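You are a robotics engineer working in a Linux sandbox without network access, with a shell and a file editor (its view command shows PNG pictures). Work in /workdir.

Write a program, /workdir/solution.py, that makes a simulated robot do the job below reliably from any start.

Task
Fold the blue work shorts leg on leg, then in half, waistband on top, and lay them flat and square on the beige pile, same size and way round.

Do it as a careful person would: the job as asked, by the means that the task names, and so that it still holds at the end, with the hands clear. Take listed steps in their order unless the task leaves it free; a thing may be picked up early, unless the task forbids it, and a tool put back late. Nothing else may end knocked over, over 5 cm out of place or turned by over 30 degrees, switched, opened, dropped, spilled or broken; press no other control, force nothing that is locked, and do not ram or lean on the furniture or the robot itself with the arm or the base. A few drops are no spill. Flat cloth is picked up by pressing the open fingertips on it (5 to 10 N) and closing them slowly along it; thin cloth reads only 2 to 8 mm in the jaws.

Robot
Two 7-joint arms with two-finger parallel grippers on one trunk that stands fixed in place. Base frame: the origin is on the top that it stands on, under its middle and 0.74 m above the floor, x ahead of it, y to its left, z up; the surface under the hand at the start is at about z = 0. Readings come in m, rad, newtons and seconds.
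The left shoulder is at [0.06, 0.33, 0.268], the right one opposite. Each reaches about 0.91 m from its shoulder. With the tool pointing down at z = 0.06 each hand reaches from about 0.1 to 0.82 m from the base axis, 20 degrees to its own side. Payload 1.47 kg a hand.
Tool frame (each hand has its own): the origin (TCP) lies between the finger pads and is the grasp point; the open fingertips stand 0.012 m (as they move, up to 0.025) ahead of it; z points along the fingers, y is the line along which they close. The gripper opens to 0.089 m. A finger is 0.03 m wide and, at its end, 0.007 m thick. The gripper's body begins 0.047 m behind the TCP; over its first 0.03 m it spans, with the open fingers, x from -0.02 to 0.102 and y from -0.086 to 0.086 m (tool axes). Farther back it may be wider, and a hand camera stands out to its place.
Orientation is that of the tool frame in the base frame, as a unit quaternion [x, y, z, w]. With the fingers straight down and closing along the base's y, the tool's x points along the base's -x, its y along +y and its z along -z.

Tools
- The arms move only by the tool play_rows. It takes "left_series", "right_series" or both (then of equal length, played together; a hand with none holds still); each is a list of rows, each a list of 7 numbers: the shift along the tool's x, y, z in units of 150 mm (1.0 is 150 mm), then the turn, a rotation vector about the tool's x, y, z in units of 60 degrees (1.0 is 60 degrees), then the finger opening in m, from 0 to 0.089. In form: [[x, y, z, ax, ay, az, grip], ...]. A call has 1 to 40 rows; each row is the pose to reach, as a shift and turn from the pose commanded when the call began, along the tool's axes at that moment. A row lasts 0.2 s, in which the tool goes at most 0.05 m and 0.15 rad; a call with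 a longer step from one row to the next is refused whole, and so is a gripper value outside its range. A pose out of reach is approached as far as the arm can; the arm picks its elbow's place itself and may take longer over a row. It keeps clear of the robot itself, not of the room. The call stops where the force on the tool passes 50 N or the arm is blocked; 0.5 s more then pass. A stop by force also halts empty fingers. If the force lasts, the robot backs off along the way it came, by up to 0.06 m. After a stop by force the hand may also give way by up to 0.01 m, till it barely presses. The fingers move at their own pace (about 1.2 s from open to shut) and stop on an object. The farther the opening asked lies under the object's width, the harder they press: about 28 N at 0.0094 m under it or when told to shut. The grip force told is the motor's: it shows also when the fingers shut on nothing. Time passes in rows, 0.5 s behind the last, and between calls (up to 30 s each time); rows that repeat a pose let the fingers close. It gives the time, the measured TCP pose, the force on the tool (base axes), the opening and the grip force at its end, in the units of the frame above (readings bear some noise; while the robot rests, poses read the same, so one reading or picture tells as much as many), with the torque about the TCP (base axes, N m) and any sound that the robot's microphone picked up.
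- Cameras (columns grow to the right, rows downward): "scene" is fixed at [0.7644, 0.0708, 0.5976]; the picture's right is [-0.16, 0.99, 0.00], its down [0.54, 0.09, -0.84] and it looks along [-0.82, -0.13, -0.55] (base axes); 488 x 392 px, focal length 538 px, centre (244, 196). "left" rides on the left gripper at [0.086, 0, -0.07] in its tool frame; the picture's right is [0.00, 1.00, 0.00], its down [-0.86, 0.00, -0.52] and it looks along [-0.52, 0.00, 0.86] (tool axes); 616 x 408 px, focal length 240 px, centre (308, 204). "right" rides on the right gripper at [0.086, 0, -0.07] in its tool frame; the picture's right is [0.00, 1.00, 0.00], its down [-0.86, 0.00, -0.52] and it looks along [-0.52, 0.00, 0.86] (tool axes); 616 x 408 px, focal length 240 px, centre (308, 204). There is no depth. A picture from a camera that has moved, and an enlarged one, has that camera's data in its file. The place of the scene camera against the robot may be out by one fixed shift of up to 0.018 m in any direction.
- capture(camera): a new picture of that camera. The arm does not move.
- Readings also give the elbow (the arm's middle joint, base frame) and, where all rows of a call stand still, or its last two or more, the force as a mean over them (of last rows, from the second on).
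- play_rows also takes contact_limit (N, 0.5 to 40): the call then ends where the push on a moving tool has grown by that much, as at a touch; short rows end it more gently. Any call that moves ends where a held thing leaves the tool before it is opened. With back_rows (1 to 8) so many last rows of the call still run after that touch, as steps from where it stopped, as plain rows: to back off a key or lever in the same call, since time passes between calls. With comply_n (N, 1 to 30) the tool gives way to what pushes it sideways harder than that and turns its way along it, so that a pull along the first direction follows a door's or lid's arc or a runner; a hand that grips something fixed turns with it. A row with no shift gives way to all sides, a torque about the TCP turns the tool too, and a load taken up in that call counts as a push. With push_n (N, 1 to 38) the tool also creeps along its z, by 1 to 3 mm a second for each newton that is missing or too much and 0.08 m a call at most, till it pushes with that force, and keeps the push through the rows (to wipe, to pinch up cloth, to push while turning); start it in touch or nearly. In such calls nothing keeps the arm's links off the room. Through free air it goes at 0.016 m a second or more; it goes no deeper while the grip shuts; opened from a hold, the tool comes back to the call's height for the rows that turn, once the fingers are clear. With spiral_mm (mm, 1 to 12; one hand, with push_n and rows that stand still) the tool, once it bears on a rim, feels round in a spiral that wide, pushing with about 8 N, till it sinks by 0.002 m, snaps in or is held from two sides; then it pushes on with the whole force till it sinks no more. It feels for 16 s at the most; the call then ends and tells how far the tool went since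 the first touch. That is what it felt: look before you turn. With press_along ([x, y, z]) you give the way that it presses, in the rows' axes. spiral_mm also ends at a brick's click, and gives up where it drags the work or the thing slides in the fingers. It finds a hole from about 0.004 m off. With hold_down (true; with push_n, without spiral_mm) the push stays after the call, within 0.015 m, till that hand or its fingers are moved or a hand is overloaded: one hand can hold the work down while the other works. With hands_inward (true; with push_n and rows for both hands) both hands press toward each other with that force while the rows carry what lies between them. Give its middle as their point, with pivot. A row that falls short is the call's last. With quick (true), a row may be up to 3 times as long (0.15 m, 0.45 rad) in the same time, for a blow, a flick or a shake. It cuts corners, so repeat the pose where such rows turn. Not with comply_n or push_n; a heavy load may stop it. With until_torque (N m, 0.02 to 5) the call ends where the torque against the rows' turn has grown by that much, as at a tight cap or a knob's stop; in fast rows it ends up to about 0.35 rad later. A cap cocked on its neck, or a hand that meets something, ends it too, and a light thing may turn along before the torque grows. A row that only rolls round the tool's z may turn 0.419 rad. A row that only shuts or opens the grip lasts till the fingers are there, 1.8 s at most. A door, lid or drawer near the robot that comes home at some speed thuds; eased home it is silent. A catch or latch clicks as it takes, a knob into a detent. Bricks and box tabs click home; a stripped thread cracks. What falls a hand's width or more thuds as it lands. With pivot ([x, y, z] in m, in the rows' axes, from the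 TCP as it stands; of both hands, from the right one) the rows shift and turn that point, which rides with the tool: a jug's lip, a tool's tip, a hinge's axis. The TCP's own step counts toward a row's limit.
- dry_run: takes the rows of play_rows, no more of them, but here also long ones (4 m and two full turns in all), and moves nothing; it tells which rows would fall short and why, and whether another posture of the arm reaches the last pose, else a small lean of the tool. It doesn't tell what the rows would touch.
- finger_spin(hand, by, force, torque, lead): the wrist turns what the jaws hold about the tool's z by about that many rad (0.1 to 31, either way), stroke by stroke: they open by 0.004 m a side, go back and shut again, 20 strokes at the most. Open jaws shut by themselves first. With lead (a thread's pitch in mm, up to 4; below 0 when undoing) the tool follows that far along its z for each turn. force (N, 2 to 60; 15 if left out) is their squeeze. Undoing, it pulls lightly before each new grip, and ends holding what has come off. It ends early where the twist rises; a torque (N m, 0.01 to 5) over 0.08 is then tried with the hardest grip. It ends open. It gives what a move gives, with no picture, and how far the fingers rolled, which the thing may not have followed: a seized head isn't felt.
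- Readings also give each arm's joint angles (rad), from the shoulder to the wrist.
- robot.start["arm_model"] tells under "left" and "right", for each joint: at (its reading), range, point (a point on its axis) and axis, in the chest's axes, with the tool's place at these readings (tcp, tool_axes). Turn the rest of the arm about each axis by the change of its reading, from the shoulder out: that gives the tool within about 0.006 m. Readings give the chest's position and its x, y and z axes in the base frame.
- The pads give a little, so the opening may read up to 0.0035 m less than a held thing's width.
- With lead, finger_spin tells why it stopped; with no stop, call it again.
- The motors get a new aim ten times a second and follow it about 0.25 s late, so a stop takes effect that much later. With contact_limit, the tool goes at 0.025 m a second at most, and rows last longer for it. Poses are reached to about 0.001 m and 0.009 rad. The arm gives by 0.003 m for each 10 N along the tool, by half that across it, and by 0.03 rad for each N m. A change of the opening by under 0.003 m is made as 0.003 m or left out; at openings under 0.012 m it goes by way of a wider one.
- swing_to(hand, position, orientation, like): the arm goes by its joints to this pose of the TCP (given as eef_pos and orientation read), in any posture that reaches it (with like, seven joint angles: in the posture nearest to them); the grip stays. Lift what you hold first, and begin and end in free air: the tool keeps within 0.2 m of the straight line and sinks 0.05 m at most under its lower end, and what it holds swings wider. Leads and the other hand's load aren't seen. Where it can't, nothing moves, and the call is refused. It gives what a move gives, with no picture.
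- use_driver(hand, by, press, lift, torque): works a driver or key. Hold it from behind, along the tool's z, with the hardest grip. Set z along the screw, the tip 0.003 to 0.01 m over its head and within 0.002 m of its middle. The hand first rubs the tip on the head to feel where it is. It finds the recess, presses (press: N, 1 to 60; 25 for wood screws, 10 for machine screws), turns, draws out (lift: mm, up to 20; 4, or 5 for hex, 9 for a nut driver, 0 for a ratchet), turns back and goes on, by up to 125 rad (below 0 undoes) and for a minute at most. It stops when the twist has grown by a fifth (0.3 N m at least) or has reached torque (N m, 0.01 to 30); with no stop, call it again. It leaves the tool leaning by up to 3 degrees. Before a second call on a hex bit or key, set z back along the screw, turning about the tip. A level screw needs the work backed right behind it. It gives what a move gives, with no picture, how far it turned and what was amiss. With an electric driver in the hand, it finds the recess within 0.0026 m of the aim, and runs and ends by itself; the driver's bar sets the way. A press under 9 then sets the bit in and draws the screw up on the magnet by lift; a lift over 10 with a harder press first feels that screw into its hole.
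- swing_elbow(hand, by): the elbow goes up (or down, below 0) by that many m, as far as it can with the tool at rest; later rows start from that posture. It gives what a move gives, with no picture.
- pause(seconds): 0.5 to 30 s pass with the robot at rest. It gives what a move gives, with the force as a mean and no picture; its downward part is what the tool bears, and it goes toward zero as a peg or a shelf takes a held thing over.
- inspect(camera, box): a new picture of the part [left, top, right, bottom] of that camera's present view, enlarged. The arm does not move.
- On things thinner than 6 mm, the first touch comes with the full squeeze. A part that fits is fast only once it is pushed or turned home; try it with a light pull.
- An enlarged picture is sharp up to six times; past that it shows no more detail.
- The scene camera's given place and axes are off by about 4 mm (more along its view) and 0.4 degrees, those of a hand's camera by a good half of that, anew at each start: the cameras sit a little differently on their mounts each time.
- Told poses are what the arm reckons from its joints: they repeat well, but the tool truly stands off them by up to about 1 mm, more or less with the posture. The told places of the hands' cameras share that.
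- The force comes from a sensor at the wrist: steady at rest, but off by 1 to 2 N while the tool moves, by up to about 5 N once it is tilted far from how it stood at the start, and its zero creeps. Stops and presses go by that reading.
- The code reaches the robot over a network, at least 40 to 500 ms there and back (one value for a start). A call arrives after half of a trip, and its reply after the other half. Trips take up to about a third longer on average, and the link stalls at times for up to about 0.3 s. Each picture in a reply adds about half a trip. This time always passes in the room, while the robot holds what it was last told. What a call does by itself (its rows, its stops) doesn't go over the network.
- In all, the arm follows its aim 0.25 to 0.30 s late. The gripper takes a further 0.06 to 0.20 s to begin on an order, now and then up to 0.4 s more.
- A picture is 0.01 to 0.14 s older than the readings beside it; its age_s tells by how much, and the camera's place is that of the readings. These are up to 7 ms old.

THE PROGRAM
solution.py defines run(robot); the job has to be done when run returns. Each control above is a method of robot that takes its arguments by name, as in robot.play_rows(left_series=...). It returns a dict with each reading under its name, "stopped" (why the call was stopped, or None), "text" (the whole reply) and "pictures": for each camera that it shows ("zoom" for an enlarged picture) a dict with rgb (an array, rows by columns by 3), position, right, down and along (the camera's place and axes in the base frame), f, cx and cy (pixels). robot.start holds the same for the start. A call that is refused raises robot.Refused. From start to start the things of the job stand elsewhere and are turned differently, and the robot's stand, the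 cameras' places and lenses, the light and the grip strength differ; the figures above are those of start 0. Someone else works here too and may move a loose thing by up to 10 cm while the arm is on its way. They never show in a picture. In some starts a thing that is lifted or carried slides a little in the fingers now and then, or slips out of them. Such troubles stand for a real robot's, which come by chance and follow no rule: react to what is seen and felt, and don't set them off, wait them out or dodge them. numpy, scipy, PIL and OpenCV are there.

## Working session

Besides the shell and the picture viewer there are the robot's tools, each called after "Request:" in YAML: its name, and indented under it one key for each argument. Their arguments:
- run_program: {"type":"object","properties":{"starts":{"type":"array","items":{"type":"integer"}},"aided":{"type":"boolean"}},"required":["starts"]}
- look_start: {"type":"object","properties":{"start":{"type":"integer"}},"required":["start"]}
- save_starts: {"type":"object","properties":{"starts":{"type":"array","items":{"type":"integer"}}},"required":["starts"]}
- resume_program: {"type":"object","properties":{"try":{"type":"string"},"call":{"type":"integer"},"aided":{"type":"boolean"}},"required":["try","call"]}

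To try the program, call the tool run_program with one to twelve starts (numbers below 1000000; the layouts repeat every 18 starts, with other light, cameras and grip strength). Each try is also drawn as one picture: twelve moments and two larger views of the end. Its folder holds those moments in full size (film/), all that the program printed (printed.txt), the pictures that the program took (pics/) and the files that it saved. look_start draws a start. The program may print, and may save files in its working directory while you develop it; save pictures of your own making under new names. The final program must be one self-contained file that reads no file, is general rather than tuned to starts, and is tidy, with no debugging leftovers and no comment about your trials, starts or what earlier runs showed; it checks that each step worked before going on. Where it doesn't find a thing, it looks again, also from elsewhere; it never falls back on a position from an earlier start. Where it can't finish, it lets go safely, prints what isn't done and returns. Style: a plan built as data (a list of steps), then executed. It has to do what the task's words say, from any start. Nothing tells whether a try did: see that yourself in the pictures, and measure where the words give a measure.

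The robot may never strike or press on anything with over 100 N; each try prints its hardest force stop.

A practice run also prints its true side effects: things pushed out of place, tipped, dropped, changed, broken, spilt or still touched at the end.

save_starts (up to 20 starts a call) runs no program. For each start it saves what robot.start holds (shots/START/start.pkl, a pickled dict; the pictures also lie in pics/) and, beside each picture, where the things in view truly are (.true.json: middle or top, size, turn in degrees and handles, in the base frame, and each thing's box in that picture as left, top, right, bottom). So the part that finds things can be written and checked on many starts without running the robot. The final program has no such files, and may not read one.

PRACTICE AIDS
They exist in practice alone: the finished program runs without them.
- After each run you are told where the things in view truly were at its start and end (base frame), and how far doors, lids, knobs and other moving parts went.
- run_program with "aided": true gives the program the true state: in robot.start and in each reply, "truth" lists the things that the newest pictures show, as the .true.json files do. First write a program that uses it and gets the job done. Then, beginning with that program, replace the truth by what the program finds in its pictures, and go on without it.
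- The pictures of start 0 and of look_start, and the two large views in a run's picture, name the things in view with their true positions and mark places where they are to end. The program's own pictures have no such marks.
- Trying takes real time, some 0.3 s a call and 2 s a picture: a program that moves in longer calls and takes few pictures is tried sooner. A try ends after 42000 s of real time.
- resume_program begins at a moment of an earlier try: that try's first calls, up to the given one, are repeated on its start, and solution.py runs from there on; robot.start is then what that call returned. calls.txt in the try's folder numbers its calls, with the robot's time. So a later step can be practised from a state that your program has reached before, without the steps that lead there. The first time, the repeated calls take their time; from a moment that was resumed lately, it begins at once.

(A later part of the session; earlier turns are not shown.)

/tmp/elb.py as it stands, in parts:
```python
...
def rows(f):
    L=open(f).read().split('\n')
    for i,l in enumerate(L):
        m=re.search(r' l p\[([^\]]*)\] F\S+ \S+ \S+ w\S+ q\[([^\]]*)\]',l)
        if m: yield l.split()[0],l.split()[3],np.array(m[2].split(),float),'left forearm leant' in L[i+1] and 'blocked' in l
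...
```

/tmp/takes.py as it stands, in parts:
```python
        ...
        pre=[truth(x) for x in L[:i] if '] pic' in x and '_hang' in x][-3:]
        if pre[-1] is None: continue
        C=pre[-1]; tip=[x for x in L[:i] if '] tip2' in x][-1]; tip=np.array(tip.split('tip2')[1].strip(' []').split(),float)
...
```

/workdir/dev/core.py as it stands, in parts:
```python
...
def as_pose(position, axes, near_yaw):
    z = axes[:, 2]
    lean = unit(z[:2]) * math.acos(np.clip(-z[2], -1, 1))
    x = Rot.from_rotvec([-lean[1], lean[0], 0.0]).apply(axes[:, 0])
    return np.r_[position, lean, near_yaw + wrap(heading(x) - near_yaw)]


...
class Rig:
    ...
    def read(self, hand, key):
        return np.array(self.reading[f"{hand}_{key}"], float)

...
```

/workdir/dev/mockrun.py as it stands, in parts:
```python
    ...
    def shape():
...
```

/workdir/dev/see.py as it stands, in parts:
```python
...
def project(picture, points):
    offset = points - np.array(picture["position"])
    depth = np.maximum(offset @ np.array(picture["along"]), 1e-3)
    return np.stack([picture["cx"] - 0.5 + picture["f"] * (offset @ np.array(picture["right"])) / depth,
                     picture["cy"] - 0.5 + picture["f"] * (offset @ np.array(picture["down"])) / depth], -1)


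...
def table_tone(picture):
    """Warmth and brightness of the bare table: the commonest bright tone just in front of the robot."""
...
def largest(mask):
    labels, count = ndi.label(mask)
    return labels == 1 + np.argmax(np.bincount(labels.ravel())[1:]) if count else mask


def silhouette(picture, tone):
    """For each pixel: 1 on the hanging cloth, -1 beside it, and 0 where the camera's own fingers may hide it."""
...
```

```bash
cd /workdir; sed -i 's/if pre\[-1\] is None/if not pre or pre[-1] is None/' /tmp/takes.py; python3 /tmp/takes.py
```

```text
019_start191 r HW d[0.094 0.114 0.   ] tip-H[ 0.026  0.073 -0.015] tcp-H z0.006 sw[0.089 0.023] w3.9 span 0.653 after 0.446 _wide  == lay_by_waist
012_start126 l WW d[-0.022 -0.02   0.006] tip-H[-0.001 -0.059 -0.049] tcp-H z-0.024 sw[0.012 0.024] w3.2 span 0.484 after 0.232 _hang 
012_start129 r HW d[-0.005 -0.054  0.007] tip-H[ 0.021 -0.09  -0.009] tcp-H z0.014 sw[0.004 0.01 ] w0.0 span - after 0.056 _hang 
012_start129 r HW d[-0.021 -0.052  0.01 ] tip-H[ 0.003 -0.065 -0.011] tcp-H z0.015 sw[0.002 0.001] w4.8 span 0.488 after 0.056 _hang 
020_start230 l HW d[ 0.041 -0.078  0.011] tip-H[-0.009 -0.018  0.001] tcp-H z0.022 sw[0.013 0.004] w4.1 span 0.625 after 0.398 _wide  == lay_by_waist
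020_start217 l HW d[ 0.07  -0.083  0.015] tip-H[ 0.023 -0.046  0.011] tcp-H z0.032 sw[0.029 0.059] w2.8 span 0.624 after 0.467 _wide  == lay_by_waist
018_start204 r HW d[0.117 0.037 0.017] tip-H[-0.014 -0.002 -0.002] tcp-H z0.018 sw[0.024 0.029] w2.8 span 0.584 after 0.474 _hang 
013_start144 r HW d[0.035 0.083 0.018] tip-H[0.01  0.031 0.012] tcp-H z0.037 sw[0.009 0.034] w3.6 span 0.640 after 0.413 _wide  == lay_by_waist
020_start230 r WH d[-0.016 -0.125  0.019] tip-H[-0.03  -0.054  0.004] tcp-H z0.026 sw[0.027 0.029] w10.4 span 0.598 after 0.434 _hang 
012_start130 r HW d[-0.017 -0.013  0.02 ] tip-H[ 0.007 -0.054 -0.003] tcp-H z0.023 sw[0.025 0.049] w0.0 span - after 0.031 _hang 
012_start130 r HW d[-0.018 -0.012  0.02 ] tip-H[ 0.013 -0.014  0.004] tcp-H z0.029 sw[0.001 0.002] w5.6 span 0.526 after 0.025 _hang 
020_start217 r HW d[ 0.111 -0.022  0.02 ] tip-H[0.025 0.012 0.002] tcp-H z0.023 sw[0.01 0.02] w2.8 span 0.580 after 0.479 _hang 
018_start209 r HW d[-0.083  0.09   0.021] tip-H[-0.027  0.014  0.005] tcp-H z0.026 sw[0.006 0.018] w2.3 span 0.527 after 0.486 _hang 
012_start126 l HW d[-0.095 -0.071  0.022] tip-H[-0.01  -0.028  0.018] tcp-H z0.044 sw[0.028 0.027] w2.4 span 0.636 after 0.402 _wide  TROUBLE the waistband doe
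019_start187 r HW d[-0.069  0.112  0.022] tip-H[-0.063  0.013  0.007] tcp-H z0.028 sw[0.056 0.019] w3.2 span 0.621 after 0.354 _wide  == lay_by_waist
012_start133 l HW d[0.042 0.109 0.023] tip-H[ 0.     0.024 -0.002] tcp-H z0.047 sw[0.048 0.011] w1.6 span 0.638 after 0.474 _wide  TROUBLE the waistband doe
012_start126 r HH d[-0.032 -0.09   0.023] tip-H[-0.029 -0.059  0.013] tcp-H z0.038 sw[0.015 0.018] w4.8 span 0.471 after 0.074 _hang 
019_start187 l HH d[0.001 0.064 0.023] tip-H[ 0.003  0.019 -0.008] tcp-H z0.013 sw[0.002 0.002] w5.8 span 0.476 after 0.656 _hang 
018_start204 l HW d[ 0.036 -0.086  0.025] tip-H[-0.023  0.062  0.036] tcp-H z0.058 sw[0.012 0.012] w0.0 span - after 0.104 _hang 
013_start147 l HW d[0.019 0.049 0.026] tip-H[-0.011  0.017 -0.011] tcp-H z0.014 sw[0.005 0.028] w3.3 span 0.660 after 0.393 _wide  == lay_by_waist
018_start204 l HW d[ 0.051 -0.088  0.026] tip-H[-0.02  -0.015  0.006] tcp-H z0.028 sw[0.001 0.002] w4.4 span 0.654 after 0.342 _wide  == lay_by_waist
013_start148 r HW d[-0.015 -0.023  0.027] tip-H[ 0.016 -0.001  0.007] tcp-H z0.033 sw[0.014 0.008] w4.4 span 0.639 after 0.321 _wide  == lay_by_waist
020_start233 r HW d[0.023 0.002 0.027] tip-H[-0.021 -0.024  0.003] tcp-H z0.024 sw[0.011 0.06 ] w3.9 span 0.643 after 0.047 _wide  TROUBLE the waistband doe
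019_start191 l HH d[ 0.046 -0.002  0.028] tip-H[-0.006  0.024  0.006] tcp-H z0.027 sw[0.004 0.004] w2.7 span 0.558 after 0.671 _hang 
020_start228 r HW d[ 0.026 -0.012  0.029] tip-H[-0.007  0.012  0.007] tcp-H z0.028 sw[0.005 0.032] w4.4 span 0.604 after 0.044 _hang 
013_start146 r HW d[0.045 0.041 0.03 ] tip-H[0.017 0.002 0.011] tcp-H z0.037 sw[0.041 0.05 ] w3.2 span 0.647 after 0.081 _wide  TROUBLE the waistband doe
020_start223 r HW d[-0.022 -0.029  0.03 ] tip-H[ 0.004 -0.035  0.011] tcp-H z0.032 sw[0.008 0.028] w4.1 span 0.653 after 0.037 _wide  TROUBLE the waistband doe
018_start204 l HH d[ 0.037 -0.038  0.032] tip-H[-0.019 -0.092 -0.002] tcp-H z0.019 sw[0.005 0.002] w3.2 span 0.438 after 0.576 _hang 
013_start151 r HW d[0.015 0.066 0.032] tip-H[-0.02   0.034  0.005] tcp-H z0.030 sw[0.013 0.085] w3.6 span 0.642 after 0.468 _wide  == lay_by_waist
018_start206 l HW d[-0.058  0.05   0.032] tip-H[ 0.023 -0.03   0.035] tcp-H z0.055 sw[0.033 0.143] w6.7 span 0.646 after 0.271 _wide  TROUBLE the waistband doe
019_start211 r HW d[0.007 0.031 0.032] tip-H[0.002 0.01  0.013] tcp-H z0.034 sw[0.008 0.029] w3.6 span 0.645 after 0.068 _wide  TROUBLE the waistband doe
013_start147 r HW d[ 0.013 -0.019  0.033] tip-H[-0.028 -0.016  0.007] tcp-H z0.033 sw[0.02  0.081] w3.6 span 0.638 after 0.040 _wide  TROUBLE the waistband doe
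020_start231 r HW d[ 0.038 -0.082  0.033] tip-H[-0.015  0.005  0.01 ] tcp-H z0.030 sw[0.105 0.077] w3.4 span 0.653 after 0.376 _wide  == lay_by_waist
013_start146 r HW d[0.105 0.031 0.034] tip-H[ 0.002 -0.006  0.005] tcp-H z0.031 sw[0.006 0.025] w3.2 span 0.667 ?  TROUBLE stopped in row 7 
016_start164 r HW d[0.035 0.034 0.034] tip-H[0.022 0.016 0.011] tcp-H z0.031 sw[0.034 0.044] w2.4 span 0.665 after 0.402 _wide  == lay_by_waist
018_start209 r HW d[ 0.017 -0.022  0.034] tip-H[-0.015 -0.011  0.009] tcp-H z0.029 sw[0.048 0.059] w3.9 span 0.654 after 0.473 _wide  == lay_by_waist
018_start204 r HW d[ 0.026 -0.007  0.035] tip-H[-0.001  0.034  0.004] tcp-H z0.024 sw[0.019 0.017] w3.2 span 0.646 after 0.467 _wide  == lay_by_waist
019_start207 r HW d[0.011 0.01  0.035] tip-H[-0.014 -0.013 -0.001] tcp-H z0.019 sw[0.026 0.057] w2.6 span 0.655 after 0.475 _wide  == lay_by_waist
020_start217 r HW d[-0.065 -0.064  0.035] tip-H[-0.063 -0.077  0.033] tcp-H z0.054 sw[0.013 0.011] w3.6 span 0.624 after 0.467 _wide  TROUBLE the waistband doe
020_start228 l HW d[ 0.008 -0.039  0.035] tip-H[-0.016  0.04   0.03 ] tcp-H z0.050 sw[0.023 0.014] w2.9 span 0.632 after 0.369 _wide  == lay_by_waist
016_start165 r HW d[-0.035  0.057  0.036] tip-H[-0.033  0.007  0.003] tcp-H z0.023 sw[0.012 0.048] w3.2 span 0.650 after 0.458 _wide  == lay_by_waist
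018_start203 r HW d[0.032 0.08  0.036] tip-H[-0.009  0.011  0.008] tcp-H z0.029 sw[0.011 0.033] w2.4 span 0.643 after 0.428 _wide  == lay_by_waist
018_start209 l HW d[ 0.117 -0.075  0.036] tip-H[-0.007 -0.006  0.004] tcp-H z0.025 sw[0.013 0.008] w3.2 span 0.679 after 0.446 _wide  == lay_by_waist
019_start187 r HW d[0.022 0.026 0.036] tip-H[-0.007 -0.048  0.013] tcp-H z0.033 sw[0.038 0.057] w2.9 span 0.640 after 0.323 _wide  == lay_by_waist
020_start223 l HW d[-0.093 -0.048  0.036] tip-H[-0.018 -0.055  0.02 ] tcp-H z0.040 sw[0.021 0.048] w0.0 span - after 0.131 _hang 
012_start133 r HW d[0.083 0.006 0.038] tip-H[ 0.007 -0.009  0.003] tcp-H z0.029 sw[0.017 0.026] w2.1 span 0.654 after 0.422 _wide  TROUBLE the waistband doe
016_start162 l HW d[0.07  0.053 0.038] tip-H[ 0.002 -0.022  0.004] tcp-H z0.024 sw[0.012 0.013] w2.7 span 0.657 after 0.442 _wide  == lay_by_waist
016_start166 r HW d[0.015 0.024 0.038] tip-H[ 0.006 -0.016  0.007] tcp-H z0.028 sw[0.001 0.082] w8.0 span 0.661 after 0.382 _wide  == lay_by_waist
018_start169 r HW d[-0.017  0.032  0.038] tip-H[-0.018 -0.056  0.015] tcp-H z0.036 sw[0.062 0.022] w2.4 span 0.643 after 0.348 _wide  == lay_by_waist
020_start223 l HW d[-0.105 -0.041  0.039] tip-H[-0.049 -0.078  0.003] tcp-H z0.023 sw[0.006 0.017] w0.0 span - after 0.128 _hang 
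020_start223 l HW d[-0.124 -0.009  0.039] tip-H[-0.009 -0.017  0.006] tcp-H z0.026 sw[0.006 0.023] w0.0 span - after 0.120 _hang 
019_start191 r HW d[ 0.039 -0.044  0.04 ] tip-H[-0.004  0.01   0.018] tcp-H z0.039 sw[0.059 0.092] w3.6 span 0.634 after 0.356 _wide  == lay_by_waist
020_start223 l HW d[-0.101 -0.05   0.04 ] tip-H[-0.032 -0.06   0.016] tcp-H z0.036 sw[0.01  0.017] w0.0 span - after 0.142 _hang 
013_start151 l HW d[0.007 0.123 0.041] tip-H[-0.004  0.033  0.026] tcp-H z0.052 sw[0.036 0.037] w0.8 span - after 0.131 _hang 
018_start209 l HH d[ 0.104 -0.013  0.041] tip-H[0.053 0.088 0.007] tcp-H z0.027 sw[0.    0.002] w4.4 span 0.456 after 0.557 _hang 
020_start223 l HW d[-0.131 -0.032  0.041] tip-H[-0.017 -0.035  0.003] tcp-H z0.025 sw[0.002 0.013] w0.0 span - after 0.132 _hang 
020_start233 l HW d[0.015 0.016 0.041] tip-H[-0.003  0.004 -0.001] tcp-H z0.019 sw[0.01  0.016] w2.4 span 0.677 after 0.414 _wide  == lay_by_waist
013_start151 l HW d[0.089 0.095 0.042] tip-H[-0.003 -0.009  0.009] tcp-H z0.040 sw[0.011 0.009] w2.0 span 0.694 ?  TROUBLE stopped in row 12
012_start127 r HW d[0.003 0.113 0.042] tip-H[ 0.015 -0.006  0.022] tcp-H z0.048 sw[0.041 0.014] w3.6 span 0.641 after 0.436 _wide 
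013_start160 r HW d[ 0.076 -0.067  0.042] tip-H[-0.018 -0.063  0.018] tcp-H z0.046 sw[0.045 0.038] w2.4 span 0.634 after 0.318 _wide  == lay_by_waist
020_start223 l HW d[-0.102 -0.058  0.042] tip-H[-0.033 -0.069  0.018] tcp-H z0.038 sw[0.015 0.026] w0.0 span - ?  TROUBLE the hem corners w
020_start223 l HW d[-0.121 -0.038  0.042] tip-H[-0.049 -0.048  0.028] tcp-H z0.048 sw[0.017 0.018] w1.1 span 0.666 after 0.119 _hang  TROUBLE the cloth slipped
018_start198 l HW d[ 0.073 -0.027  0.043] tip-H[-0.004  0.003  0.01 ] tcp-H z0.031 sw[0.012 0.013] w2.0 span 0.655 after 0.386 _wide  == lay_by_waist
020_start223 l HW d[-0.113 -0.04   0.043] tip-H[-0.04  -0.071  0.007] tcp-H z0.028 sw[0.006 0.01 ] w0.0 span - after 0.132 _hang 
013_start148 r HW d[0.127 0.031 0.047] tip-H[ 0.002 -0.007  0.008] tcp-H z0.034 sw[0.003 0.018] w2.3 span 0.650 after 0.438 _wide  == lay_by_waist
013_start146 l HW d[ 0.096 -0.041  0.048] tip-H[-0.002  0.     0.001] tcp-H z0.028 sw[0.018 0.024] w2.9 span 0.581 after 0.492 _hang 
019_start207 r HW d[-0.075 -0.029  0.049] tip-H[-0.021 -0.103  0.057] tcp-H z0.077 sw[0.006 0.016] w2.6 span 0.621 after 0.259 _wide  TROUBLE the waistband doe
013_start144 l HW d[ 0.086 -0.1    0.05 ] tip-H[ 0.007 -0.011  0.008] tcp-H z0.033 sw[0.014 0.015] w2.3 span 0.599 after 0.482 _hang 
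012_start140 r HW d[-0.02   0.13   0.051] tip-H[0.024 0.052 0.022] tcp-H z0.048 sw[0.034 0.061] w3.2 span 0.643 after 0.470 _wide 
018_start206 l HW d[0.011 0.059 0.059] tip-H[ 0.002 -0.015  0.009] tcp-H z0.031 sw[0.015 0.037] w4.8 span 0.636 after 0.470 _wide  == lay_by_waist
019_start208 r HW d[-0.07   0.007  0.059] tip-H[-0.001 -0.033  0.007] tcp-H z0.027 sw[0.017 0.024] w3.7 span 0.650 after 0.416 _wide  == lay_by_waist
020_start223 l HW d[-0.034 -0.146  0.06 ] tip-H[-0.022  0.01   0.003] tcp-H z0.023 sw[0.004 0.003] w3.3 span 0.515 after 0.491 _hang 
020_start231 l HW d[ 0.029 -0.105  0.061] tip-H[-0.011 -0.007  0.018] tcp-H z0.039 sw[0.008 0.002] w3.0 span 0.473 after 0.474 _hang 
013_start148 l HW d[0.08  0.122 0.063] tip-H[ 0.005 -0.023  0.025] tcp-H z0.052 sw[0.009 0.003] w2.3 span 0.580 after 0.472 _hang 
013_start151 l HW d[ 0.04  -0.111  0.063] tip-H[-0.02  -0.002  0.009] tcp-H z0.035 sw[0.009 0.008] w3.2 span 0.500 after 0.459 _hang 
019_start187 l HW d[ 0.055 -0.114  0.064] tip-H[-0.011 -0.019  0.002] tcp-H z0.023 sw[0.014 0.004] w3.8 span 0.510 after 0.454 _hang 
019_start211 l HW d[-0.006 -0.109  0.064] tip-H[-0.008  0.005  0.013] tcp-H z0.033 sw[0.038 0.04 ] w3.6 span 0.652 after 0.445 _wide  == lay_by_waist
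018_start209 l HW d[ 0.065 -0.109  0.065] tip-H[-0.009 -0.022  0.004] tcp-H z0.025 sw[0.001 0.005] w2.3 span 0.507 after 0.480 _hang 
019_start191 l HW d[ 0.081 -0.097  0.065] tip-H[-0.01  -0.059  0.017] tcp-H z0.037 sw[0.004 0.009] w3.3 span 0.487 after 0.462 _hang 
019_start207 l HW d[ 0.023 -0.122  0.065] tip-H[-0.018 -0.018  0.009] tcp-H z0.030 sw[0.002 0.001] w3.6 span 0.503 after 0.451 _hang 
016_start178 r HW d[0.087 0.018 0.066] tip-H[-0.004  0.031  0.006] tcp-H z0.027 sw[0.059 0.038] w2.9 span 0.664 after 0.438 _wide  == lay_by_waist
013_start148 l HW d[-0.034 -0.128  0.066] tip-H[-0.012  0.012  0.004] tcp-H z0.029 sw[0.001 0.001] w2.9 span 0.507 after 0.472 _hang 
020_start233 l HW d[ 0.075 -0.113  0.066] tip-H[-0.004 -0.004  0.02 ] tcp-H z0.041 sw[0.003 0.006] w3.3 span 0.479 after 0.476 _hang 
013_start147 l HW d[ 0.048 -0.126  0.067] tip-H[-0.013 -0.021  0.001] tcp-H z0.027 sw[0.007 0.003] w3.6 span 0.503 after 0.448 _hang 
019_start211 l HW d[ 0.038 -0.116  0.067] tip-H[-0.014 -0.021  0.008] tcp-H z0.030 sw[0.006 0.004] w4.3 span 0.491 after 0.459 _hang 
018_start169 l HW d[ 0.006 -0.128  0.068] tip-H[-0.015 -0.016  0.003] tcp-H z0.023 sw[0.001 0.001] w4.0 span 0.513 after 0.457 _hang 
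016_start166 l HW d[ 0.058 -0.154  0.07 ] tip-H[-0.021 -0.007  0.   ] tcp-H z0.021 sw[0.001 0.   ] w3.6 span 0.511 after 0.469 _hang 
019_start208 l HW d[-0.013 -0.129  0.071] tip-H[-0.018 -0.01   0.003] tcp-H z0.024 sw[0.004 0.004] w4.1 span 0.515 after 0.473 _hang 
018_start206 l HW d[ 0.062 -0.125  0.072] tip-H[ 0.002 -0.049  0.036] tcp-H z0.056 sw[0.006 0.002] w3.6 span 0.481 after 0.259 _hang 
016_start164 l HW d[-0.083 -0.07   0.074] tip-H[-0.016  0.007  0.008] tcp-H z0.029 sw[0.024 0.016] w3.3 span 0.502 after 0.477 _hang 
018_start204 l HW d[ 0.041 -0.117  0.074] tip-H[-0.01  -0.031  0.008] tcp-H z0.029 sw[0.003 0.004] w3.6 span 0.465 after 0.450 _hang 
020_start217 l HH d[-0.031  0.065  0.075] tip-H[-0.034  0.006 -0.002] tcp-H z0.020 sw[0.007 0.01 ] w3.6 span 0.557 after 0.689 _hang 
012_start130 l HW d[ 0.091 -0.118  0.076] tip-H[-0.009 -0.026  0.002] tcp-H z0.028 sw[0.003 0.005] w4.0 span 0.518 after 0.365 _hang 
016_start178 l HW d[ 0.047 -0.108  0.076] tip-H[-0.021 -0.003  0.002] tcp-H z0.023 sw[0.023 0.008] w2.9 span 0.483 after 0.465 _hang 
018_start203 l HW d[ 0.045 -0.118  0.077] tip-H[-0.019 -0.007  0.004] tcp-H z0.024 sw[0.005 0.002] w3.5 span 0.498 after 0.451 _hang 
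016_start165 l HW d[ 0.02  -0.135  0.078] tip-H[-0.02  -0.009  0.002] tcp-H z0.023 sw[0.002 0.   ] w4.3 span 0.522 after 0.442 _hang 
020_start230 l HW d[-0.126 -0.079  0.078] tip-H[-0.033  0.008  0.002] tcp-H z0.023 sw[0.011 0.03 ] w4.8 span 0.510 after 0.427 _hang 
020_start228 l HW d[ 0.076 -0.089  0.079] tip-H[-0.014 -0.084  0.045] tcp-H z0.065 sw[0.003 0.005] w4.7 span 0.454 after 0.414 _hang 
013_start160 l HW d[ 0.066 -0.114  0.079] tip-H[-0.022 -0.015  0.002] tcp-H z0.028 sw[0.013 0.005] w3.5 span 0.478 after 0.444 _hang 
012_start133 l HW d[ 0.022 -0.133  0.081] tip-H[-0.021 -0.013  0.   ] tcp-H z0.026 sw[0.024 0.008] w3.7 span 0.497 after 0.454 _hang 
013_start146 l HW d[-0.092 -0.063  0.084] tip-H[-0.017 -0.003  0.004] tcp-H z0.029 sw[0.009 0.016] w2.6 span 0.538 after 0.488 _hang 
012_start140 l HW d[-0.083 -0.066  0.085] tip-H[-0.031  0.021  0.002] tcp-H z0.028 sw[0.018 0.029] w4.4 span 0.506 after 0.425 _hang 
012_start127 l HW d[-0.017 -0.128  0.091] tip-H[-0.013 -0.006  0.006] tcp-H z0.032 sw[0.011 0.008] w3.6 span 0.509 after 0.470 _hang 
020_start217 l HW d[ 0.056 -0.094  0.092] tip-H[-0.001 -0.017  0.036] tcp-H z0.059 sw[0.008 0.004] w4.0 span 0.469 after 0.437 _hang 
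012_start129 l HW d[-0.006 -0.149  0.096] tip-H[-0.011 -0.037  0.007] tcp-H z0.032 sw[0.009 0.   ] w3.2 span 0.533 after 0.304 _hang 
016_start162 r HW d[-0.039  0.098  0.097] tip-H[-0.006  0.024  0.012] tcp-H z0.033 sw[0.027 0.014] w3.0 span 0.539 after 0.463 _hang 
018_start198 r HW d[-0.036  0.101  0.098] tip-H[-0.005  0.019  0.009] tcp-H z0.030 sw[0.02  0.003] w2.4 span 0.542 after 0.464 _hang 
013_start144 r HW d[-0.074  0.086  0.1  ] tip-H[-0.02   0.064  0.041] tcp-H z0.067 sw[0.016 0.022] w3.6 span 0.501 after 0.382 _hang 
019_start207 l HH d[ 0.031 -0.008  0.109] tip-H[-0.005 -0.005  0.006] tcp-H z0.028 sw[0.002 0.002] w2.3 span 0.544 after 0.715 _hang 
018_start206 r HW d[0.113 0.043 0.11 ] tip-H[-0.006 -0.007  0.008] tcp-H z0.029 sw[0.03 0.02] w3.2 span 0.565 after 0.464 _hang 
012_start126 r HH d[-0.077  0.091  0.113] tip-H[-0.002 -0.007  0.006] tcp-H z0.032 sw[0.001 0.003] w4.0 span 0.601 after 0.704 _hang 
012_start126 r HH d[-0.093  0.076  0.113] tip-H[-0.026 -0.077  0.016] tcp-H z0.042 sw[0.028 0.075] w0.0 span - after 0.166 _hang 
019_start211 l HH d[ 0.116 -0.007  0.212] tip-H[ 0.    -0.015  0.006] tcp-H z0.027 sw[0.001 0.012] w2.3 span 0.651 after 0.647 _wide  TROUBLE the waistband doe
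020_start228 l HW d[ 0.066 -0.104  0.309] tip-H[-0.012  0.002  0.012] tcp-H z0.033 sw[0.002 0.003] w2.9 span 0.636 after 0.452 _wide  TROUBLE the waistband doe
012_start130 l HW d[0.16  0.116 0.317] tip-H[0.002 0.008 0.001] tcp-H z0.027 sw[0.002 0.023] w2.4 span 0.655 after 0.488 _wide  TROUBLE the waistband doe
012_start129 l HW d[0.228 0.031 0.323] tip-H[ 0.006 -0.009  0.002] tcp-H z0.028 sw[0.011 0.03 ] w3.2 span 0.654 after 0.481 _wide  TROUBLE the waistband doe
020_start228 l HW d[ 0.094 -0.191  0.327] tip-H[-0.003 -0.002  0.005] tcp-H z0.024 sw[0.006 0.03 ] w2.9 span 0.657 after 0.454 _wide  TROUBLE the waistband doe
```

```bash
cd /workdir; python3 dev/zoom.py 0.045 0.22 4 020_start228/s203 020_start230/s107 020_start231/s112 020_start233/s167 020_start228/s214 020_start230/s117 020_start231/s124 020_start233/s179 | cut -c1-150; cp /tmp/m.png /tmp/m1.png; python3 - <<'E'
import cv2,numpy as np
ims=[cv2.imread(f'/workdir/runs/020_start223/s{n:03d}_left_hang.png') for n in (86,89,91,108,110,112)]
cv2.imwrite('/tmp/m.png',np.vstack([np.hstack(ims[:3]),np.hstack(ims[3:])]))
E
```

```text
/workdir/runs/020_start228/s203_left_pile.pkl corners [[0.137, -0.148], [0.13, 0.127], [-0.056, 0.132], [-0.121, -0.16]] top 0.071 open 0.3 ['name', '
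/workdir/runs/020_start230/s107_left_pile.pkl corners [[0.11, 0.127], [-0.082, 0.142], [-0.135, -0.157], [0.126, -0.146]] top 0.07 open 0.3 ['name', '
/workdir/runs/020_start231/s112_left_pile.pkl corners [[0.123, 0.129], [-0.069, 0.125], [-0.128, -0.157], [0.137, -0.156]] top 0.072 open 0.3 ['name',
/workdir/runs/020_start233/s167_left_pile.pkl corners [[0.128, 0.112], [-0.08, 0.126], [-0.144, -0.142], [0.119, -0.147]] top 0.072 open 0.29 ['name',
/workdir/runs/020_start228/s214_left_pat.pkl corners [[0.144, -0.148], [0.133, 0.126], [-0.056, 0.132], [-0.121, -0.16]] top 0.071 open 0.31 ['name', 
/workdir/runs/020_start230/s117_left_pat.pkl corners [[0.112, 0.127], [-0.082, 0.142], [-0.135, -0.157], [0.125, -0.147]] top 0.066 open 0.31 ['name',
/workdir/runs/020_start231/s124_left_pat.pkl corners [[0.138, 0.116], [-0.069, 0.125], [-0.128, -0.157], [0.139, -0.155]] top 0.072 open 0.31 ['name',
/workdir/runs/020_start233/s179_left_pat.pkl corners [[0.136, 0.113], [-0.08, 0.126], [-0.144, -0.142], [0.123, -0.15]] top 0.068 open 0.3 ['name', 'c
```

View /tmp/m1.png

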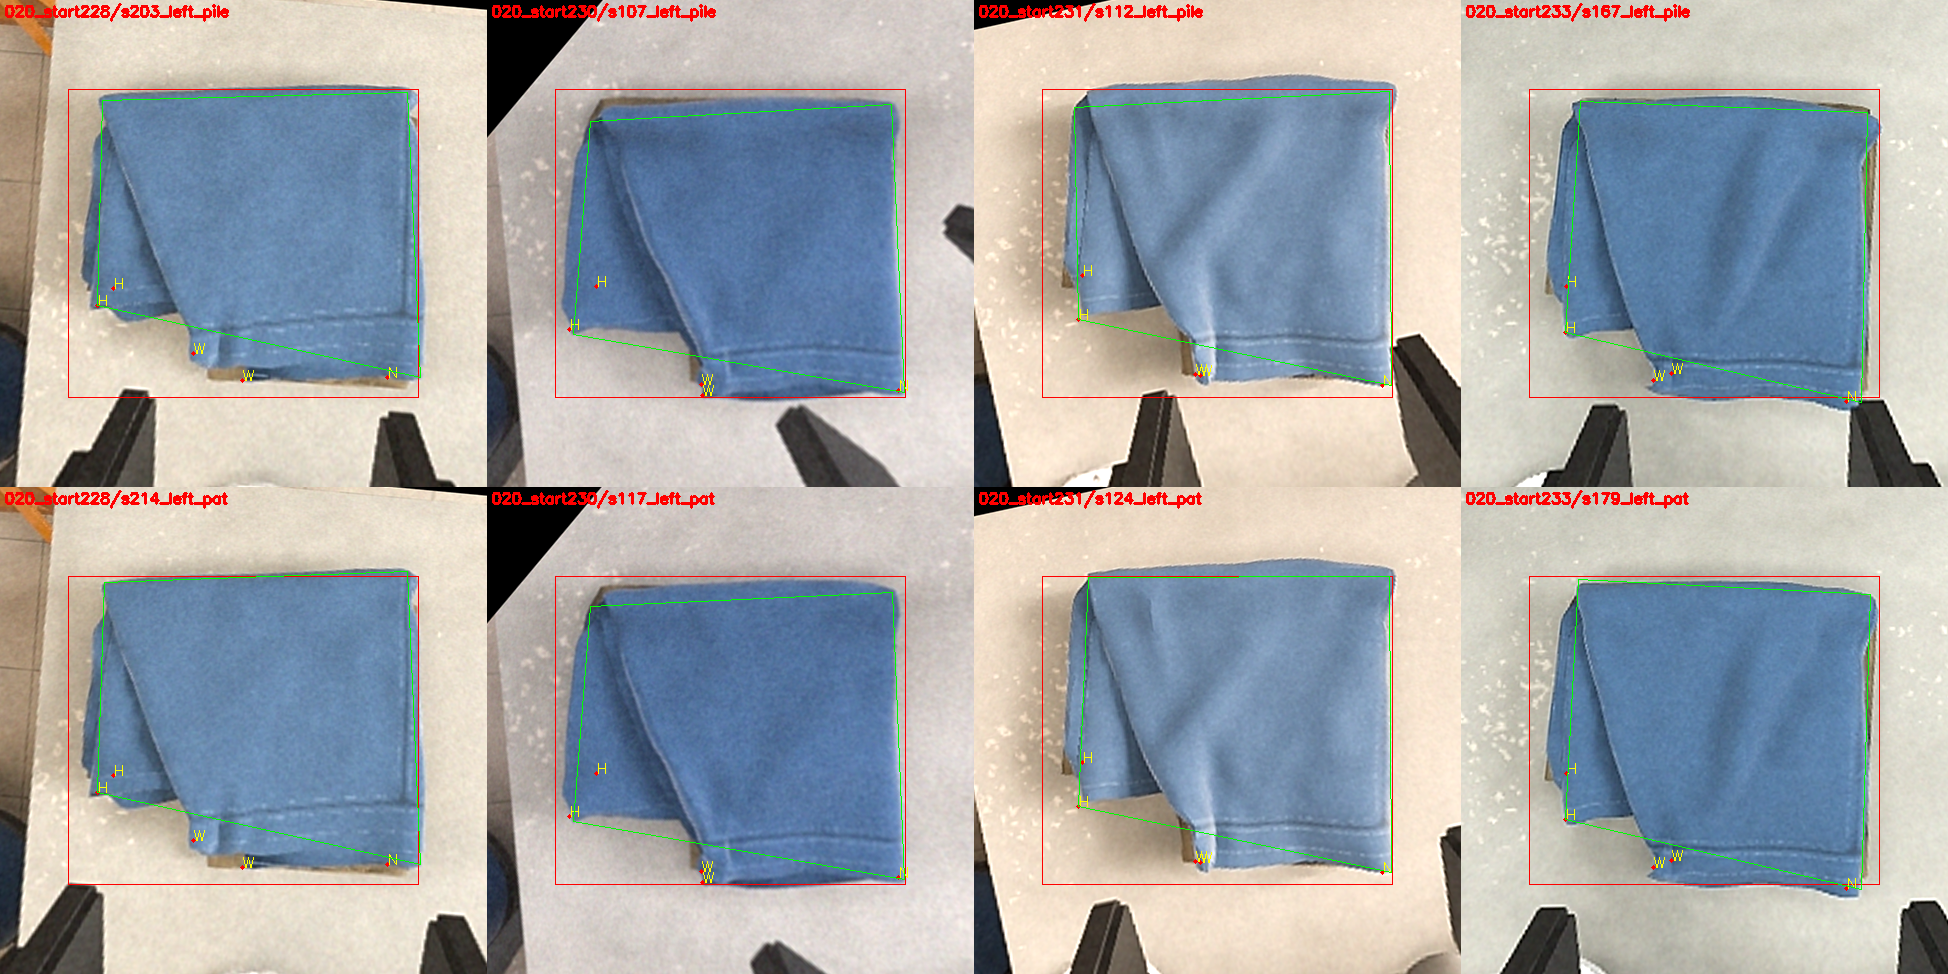

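View /tmp/m.png

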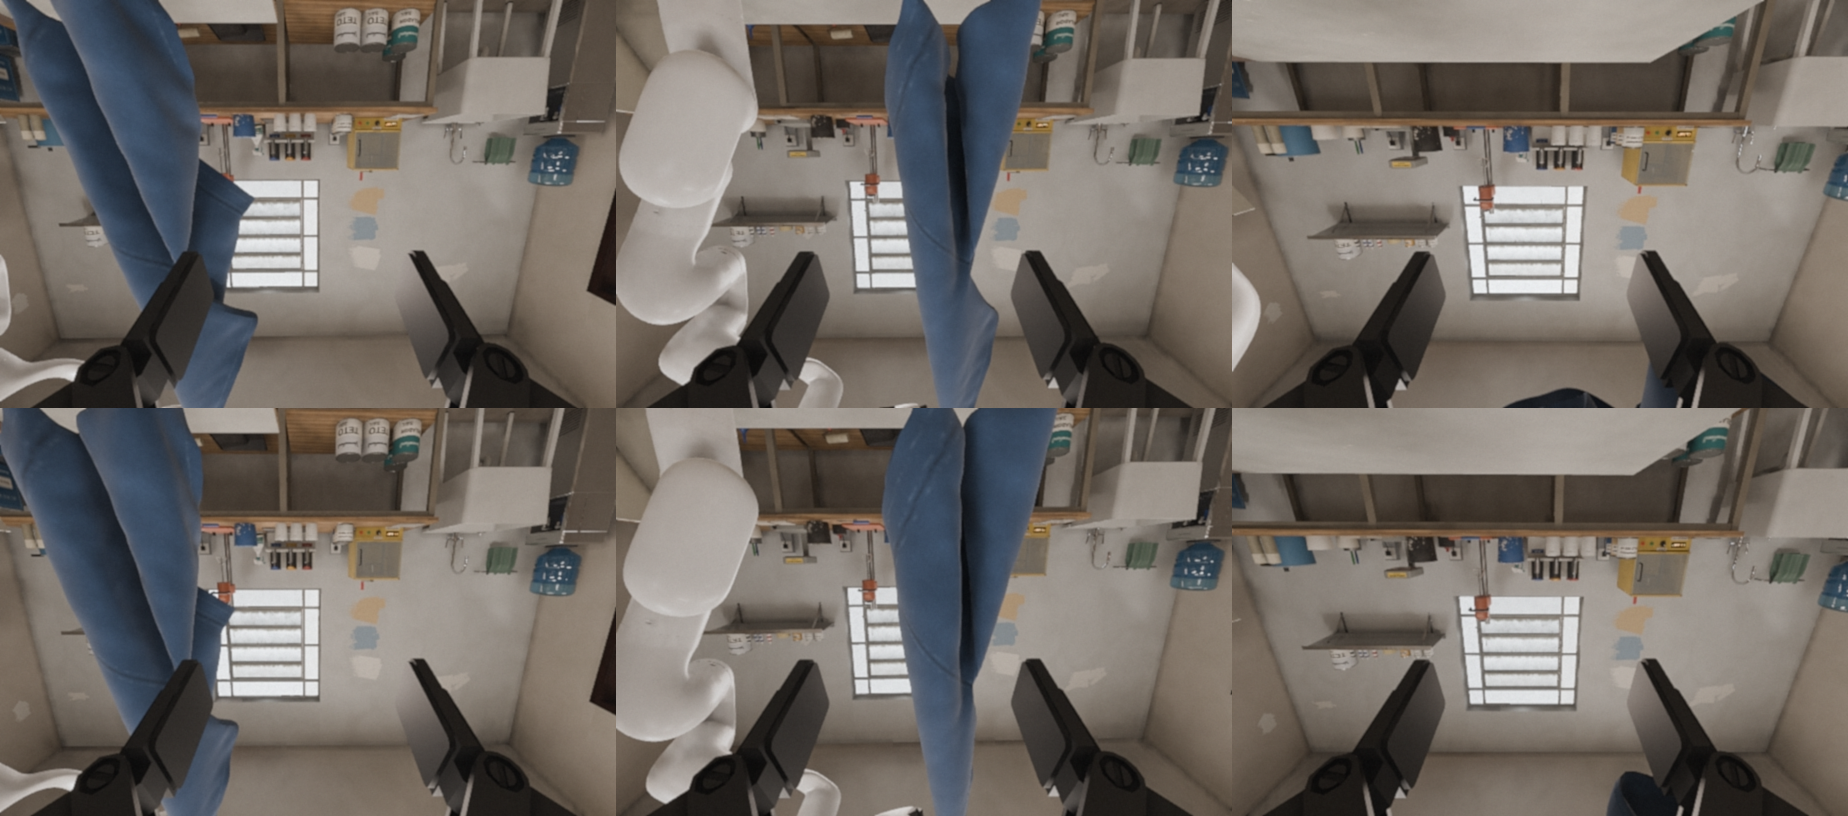

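```bash
cd /workdir; cat > /tmp/tipset.py <<'E'
import sys,glob,re,pickle; sys.path.insert(0,'/workdir/dev')
from job import *
np.set_printoptions(precision=3,suppress=True,linewidth=200)
def cases():
    out=[]
    for d in sorted(glob.glob('/workdir/runs/01[2-9]*')+glob.glob('/workdir/runs/02*')):
        try: L=open(d+'/log.txt').read().split('\n')
        except OSError: continue
        rounds=sorted(glob.glob(d+'/s*_round.pkl'))[:2]
        for i,l in enumerate(L):
            if '] tip2' not in l: continue
            names=[x.split()[3] for x in L[:i] if '] pic' in x and '_hang' in x and 'scene' not in x][-3:]
            if len(names)==3 and len(rounds)==2: out.append((d,names,rounds))
    return out
def load(case):
    d,names,rounds=case; hand=names[0].split('_')[1]
    P=[pickle.load(open(f'{d}/{n}.pkl','rb')) for n in names]
    tone=table_tone(pickle.load(open([r for r in rounds if '_'+hand+'_' in r][0],'rb')))
    last=P[0]['last']; o=OTHER[hand]
    top=as_pose(np.array(last[o+'_eef_pos']),Rot.from_quat(last[o+'_orientation']).as_matrix(),0)
    B=[[t for t in p['truth'] or [] if 'blue' in t['name']] for p in P]
    C=[np.array(b[0]['own_corners']) for b in B if b]
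    return hand,P,tone,top,C
E
cat > /tmp/tipview.py <<'E'
from tipset import *
want=[a.split('/') for a in sys.argv[1:]]; rows=[]
for c in cases():
    if not any(c[0].endswith(r) and c[1][2].startswith(n) for r,n in want): continue
    hand,P,tone,top,C=load(c); row=[]
    for p,K in zip(P,C):
        im=np.array(p['rgb']).copy(); s=silhouette(p,tone)
        for v,col in((1,(255,0,0)),(0,(0,255,0))):
            cs=cv2.findContours((s==v).astype(np.uint8),cv2.RETR_LIST,cv2.CHAIN_APPROX_NONE)[0]; cv2.drawContours(im,cs,-1,col,1)
        for k,n in zip(project(p,K),'HHWW'): cv2.circle(im,tuple(map(int,k)),3,(255,255,0),-1); cv2.putText(im,n,tuple(map(int,k)),0,0.5,(255,255,0),1)
        row.append(im[::-1,::-1].copy())
    cv2.putText(row[0],c[0][14:]+' '+c[1][2],(4,16),0,0.5,(255,0,0),2); rows.append(np.hstack(row))
im=np.vstack(rows); cv2.imwrite('/tmp/m.png',im[...,::-1])
E
cat > /tmp/tipeval.py <<'E'
from tipset import *
from multiprocessing import Pool
def one(c):
    hand,P,tone,top,C=load(c)
    if not C: return None
    H=C[-1][C[-1][:,2].argmin()]
    axis = top[:2] + 0.02 * top[3:5]
    voxels = np.stack(np.meshgrid(*(np.arange(c - 0.17, c + 0.17, 0.005) for c in axis), np.arange(0.08, top[2] - 0.25, 0.005), indexing="ij"), -1).astype(np.float32)
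    seen, empty = np.zeros(voxels.shape[:3], int), np.zeros(voxels.shape[:3], bool)
    for picture in P:
        state = np.pad(silhouette(picture, tone), 1)
        pixels = np.rint(project(picture, voxels)).astype(int) + 1
        state = state[np.clip(pixels[..., 1], 0, len(state) - 1), np.clip(pixels[..., 0], 0, state.shape[1] - 1)]
        seen[state > 0] += 1; empty[state < 0] = True
    solid = largest((seen >= 2) & ~empty)
    bottom = np.flatnonzero(solid.any((0, 1)))[0]
    labels = ndi.label(solid[..., bottom:bottom + 6])[0]
    tip = labels == np.bincount(labels[..., 0][labels[..., 0] > 0]).argmax()
    tip=np.r_[voxels[..., bottom:bottom + 6, :][tip].mean(0)[:2], voxels[0, 0, bottom, 2]]
    e=tip-H
    return f"{np.linalg.norm(e*[1,.5,1.5]):.3f} {c[0][14:]}/{c[1][2][:4]} {hand[0]} e{e} off{H[:2]-axis} len{top[2]-H[2]:.3f} camz{P[0]['position'][2]:.2f}"
with Pool(2) as p: R=sorted(filter(None,p.map(one,cases())))
print('\n'.join(R[-32:]))
O=np.array([np.array(re.search(r'off\[([^\]]*)',r)[1].split(),float) for r in R]); print(len(R),np.percentile(abs(O),[50,90,98,100],axis=0))
E
cd /tmp; time python3 tipeval.py
```

```text
0.037 012_start129/s041 r e[ 0.003 -0.065 -0.011] off[-0.012  0.017] len0.498 camz0.27
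0.037 020_start217/s036 l e[ 0.023 -0.046  0.011] off[-0.055  0.017] len0.656 camz0.27
0.039 013_start148/s096 l e[ 0.005 -0.022  0.025] off[-0.048 -0.021] len0.631 camz0.34
0.040 018_start169/s043 r e[-0.018 -0.056  0.015] off[0.009 0.081] len0.680 camz0.27
0.040 019_start191/s022 l e[-0.009 -0.059  0.017] off[-0.036  0.05 ] len0.525 camz0.34
0.041 020_start230/s029 r e[-0.03  -0.054  0.004] off[0.005 0.076] len0.624 camz0.27
0.043 013_start151/s081 l e[-0.004  0.033  0.026] off[ 0.02  -0.091] len0.724 camz0.34
0.045 013_start160/s026 r e[-0.018 -0.063  0.018] off[-0.047  0.106] len0.678 camz0.27
0.045 020_start223/s091 l e[-0.019 -0.056  0.02 ] off[0.024 0.069] len0.706 camz0.34
0.046 012_start126/s027 r e[-0.029 -0.058  0.013] off[0.044 0.008] len0.505 camz0.34
0.048 012_start140/s026 r e[0.024 0.052 0.022] off[-0.036 -0.044] len0.692 camz0.27
0.049 020_start223/s123 l e[-0.031 -0.06   0.016] off[0.027 0.066] len0.712 camz0.34
0.050 018_start204/s108 l e[-0.019 -0.093 -0.002] off[0.045 0.095] len0.454 camz0.34
0.050 019_start191/s145 r e[ 0.026  0.073 -0.015] off[-0.073 -0.057] len0.659 camz0.27
0.052 012_start126/s047 r e[-0.026 -0.077  0.016] off[ 0.017 -0.043] len0.636 camz0.27
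0.052 012_start129/s030 r e[ 0.021 -0.09  -0.009] off[-0.01   0.021] len0.475 camz0.27
0.052 020_start228/s128 l e[-0.016  0.04   0.03 ] off[-0.002 -0.049] len0.683 camz0.34
0.054 020_start223/s144 l e[-0.04  -0.071  0.007] off[0.052 0.071] len0.703 camz0.34
0.055 020_start217/s016 l e[-0.001 -0.017  0.036] off[-0.037  0.04 ] len0.527 camz0.34
0.055 020_start223/s155 l e[-0.033 -0.069  0.018] off[0.028 0.073] len0.714 camz0.34
0.058 018_start204/s131 l e[-0.019  0.06   0.031] off[-0.025  0.01 ] len0.691 camz0.27
0.059 018_start206/s022 l e[ 0.002 -0.049  0.036] off[-0.037  0.044] len0.538 camz0.34
0.059 018_start206/s045 l e[ 0.023 -0.03   0.035] off[-0.045 -0.014] len0.700 camz0.27
0.063 020_start223/s112 l e[-0.049 -0.078  0.003] off[0.051 0.078] len0.699 camz0.34
0.064 019_start187/s126 r e[-0.062  0.014  0.007] off[ 0.049 -0.046] len0.647 camz0.27
0.069 020_start223/s079 l e[-0.049 -0.048  0.028] off[0.041 0.057] len0.714 camz0.34
0.070 018_start209/s104 l e[0.053 0.088 0.007] off[-0.046 -0.034] len0.479 camz0.34
0.072 013_start144/s020 r e[-0.02   0.065  0.041] off[ 0.042 -0.043] len0.567 camz0.34
0.079 012_start126/s037 l e[-0.001 -0.059 -0.049] off[-0.017  0.056] len0.461 camz0.27
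0.081 020_start228/s021 l e[-0.014 -0.085  0.045] off[-0.039  0.048] len0.518 camz0.34
0.089 020_start217/s120 r e[-0.063 -0.077  0.033] off[0.011 0.076] len0.677 camz0.27
0.102 019_start207/s125 r e[-0.021 -0.103  0.057] off[-0.007  0.032] len0.692 camz0.27
117 [[0.028 0.048]
 [0.069 0.081]
 [0.106 0.1  ]
 [0.118 0.134]]
real	0m14.994s
user	0m25.991s
sys	0m1.726s
```

```bash
cd /tmp; python3 tipview.py 019_start207/s125 020_start217/s120 020_start228/s021 013_start144/s020 020_start217/s016
```

```text
(no output)
```

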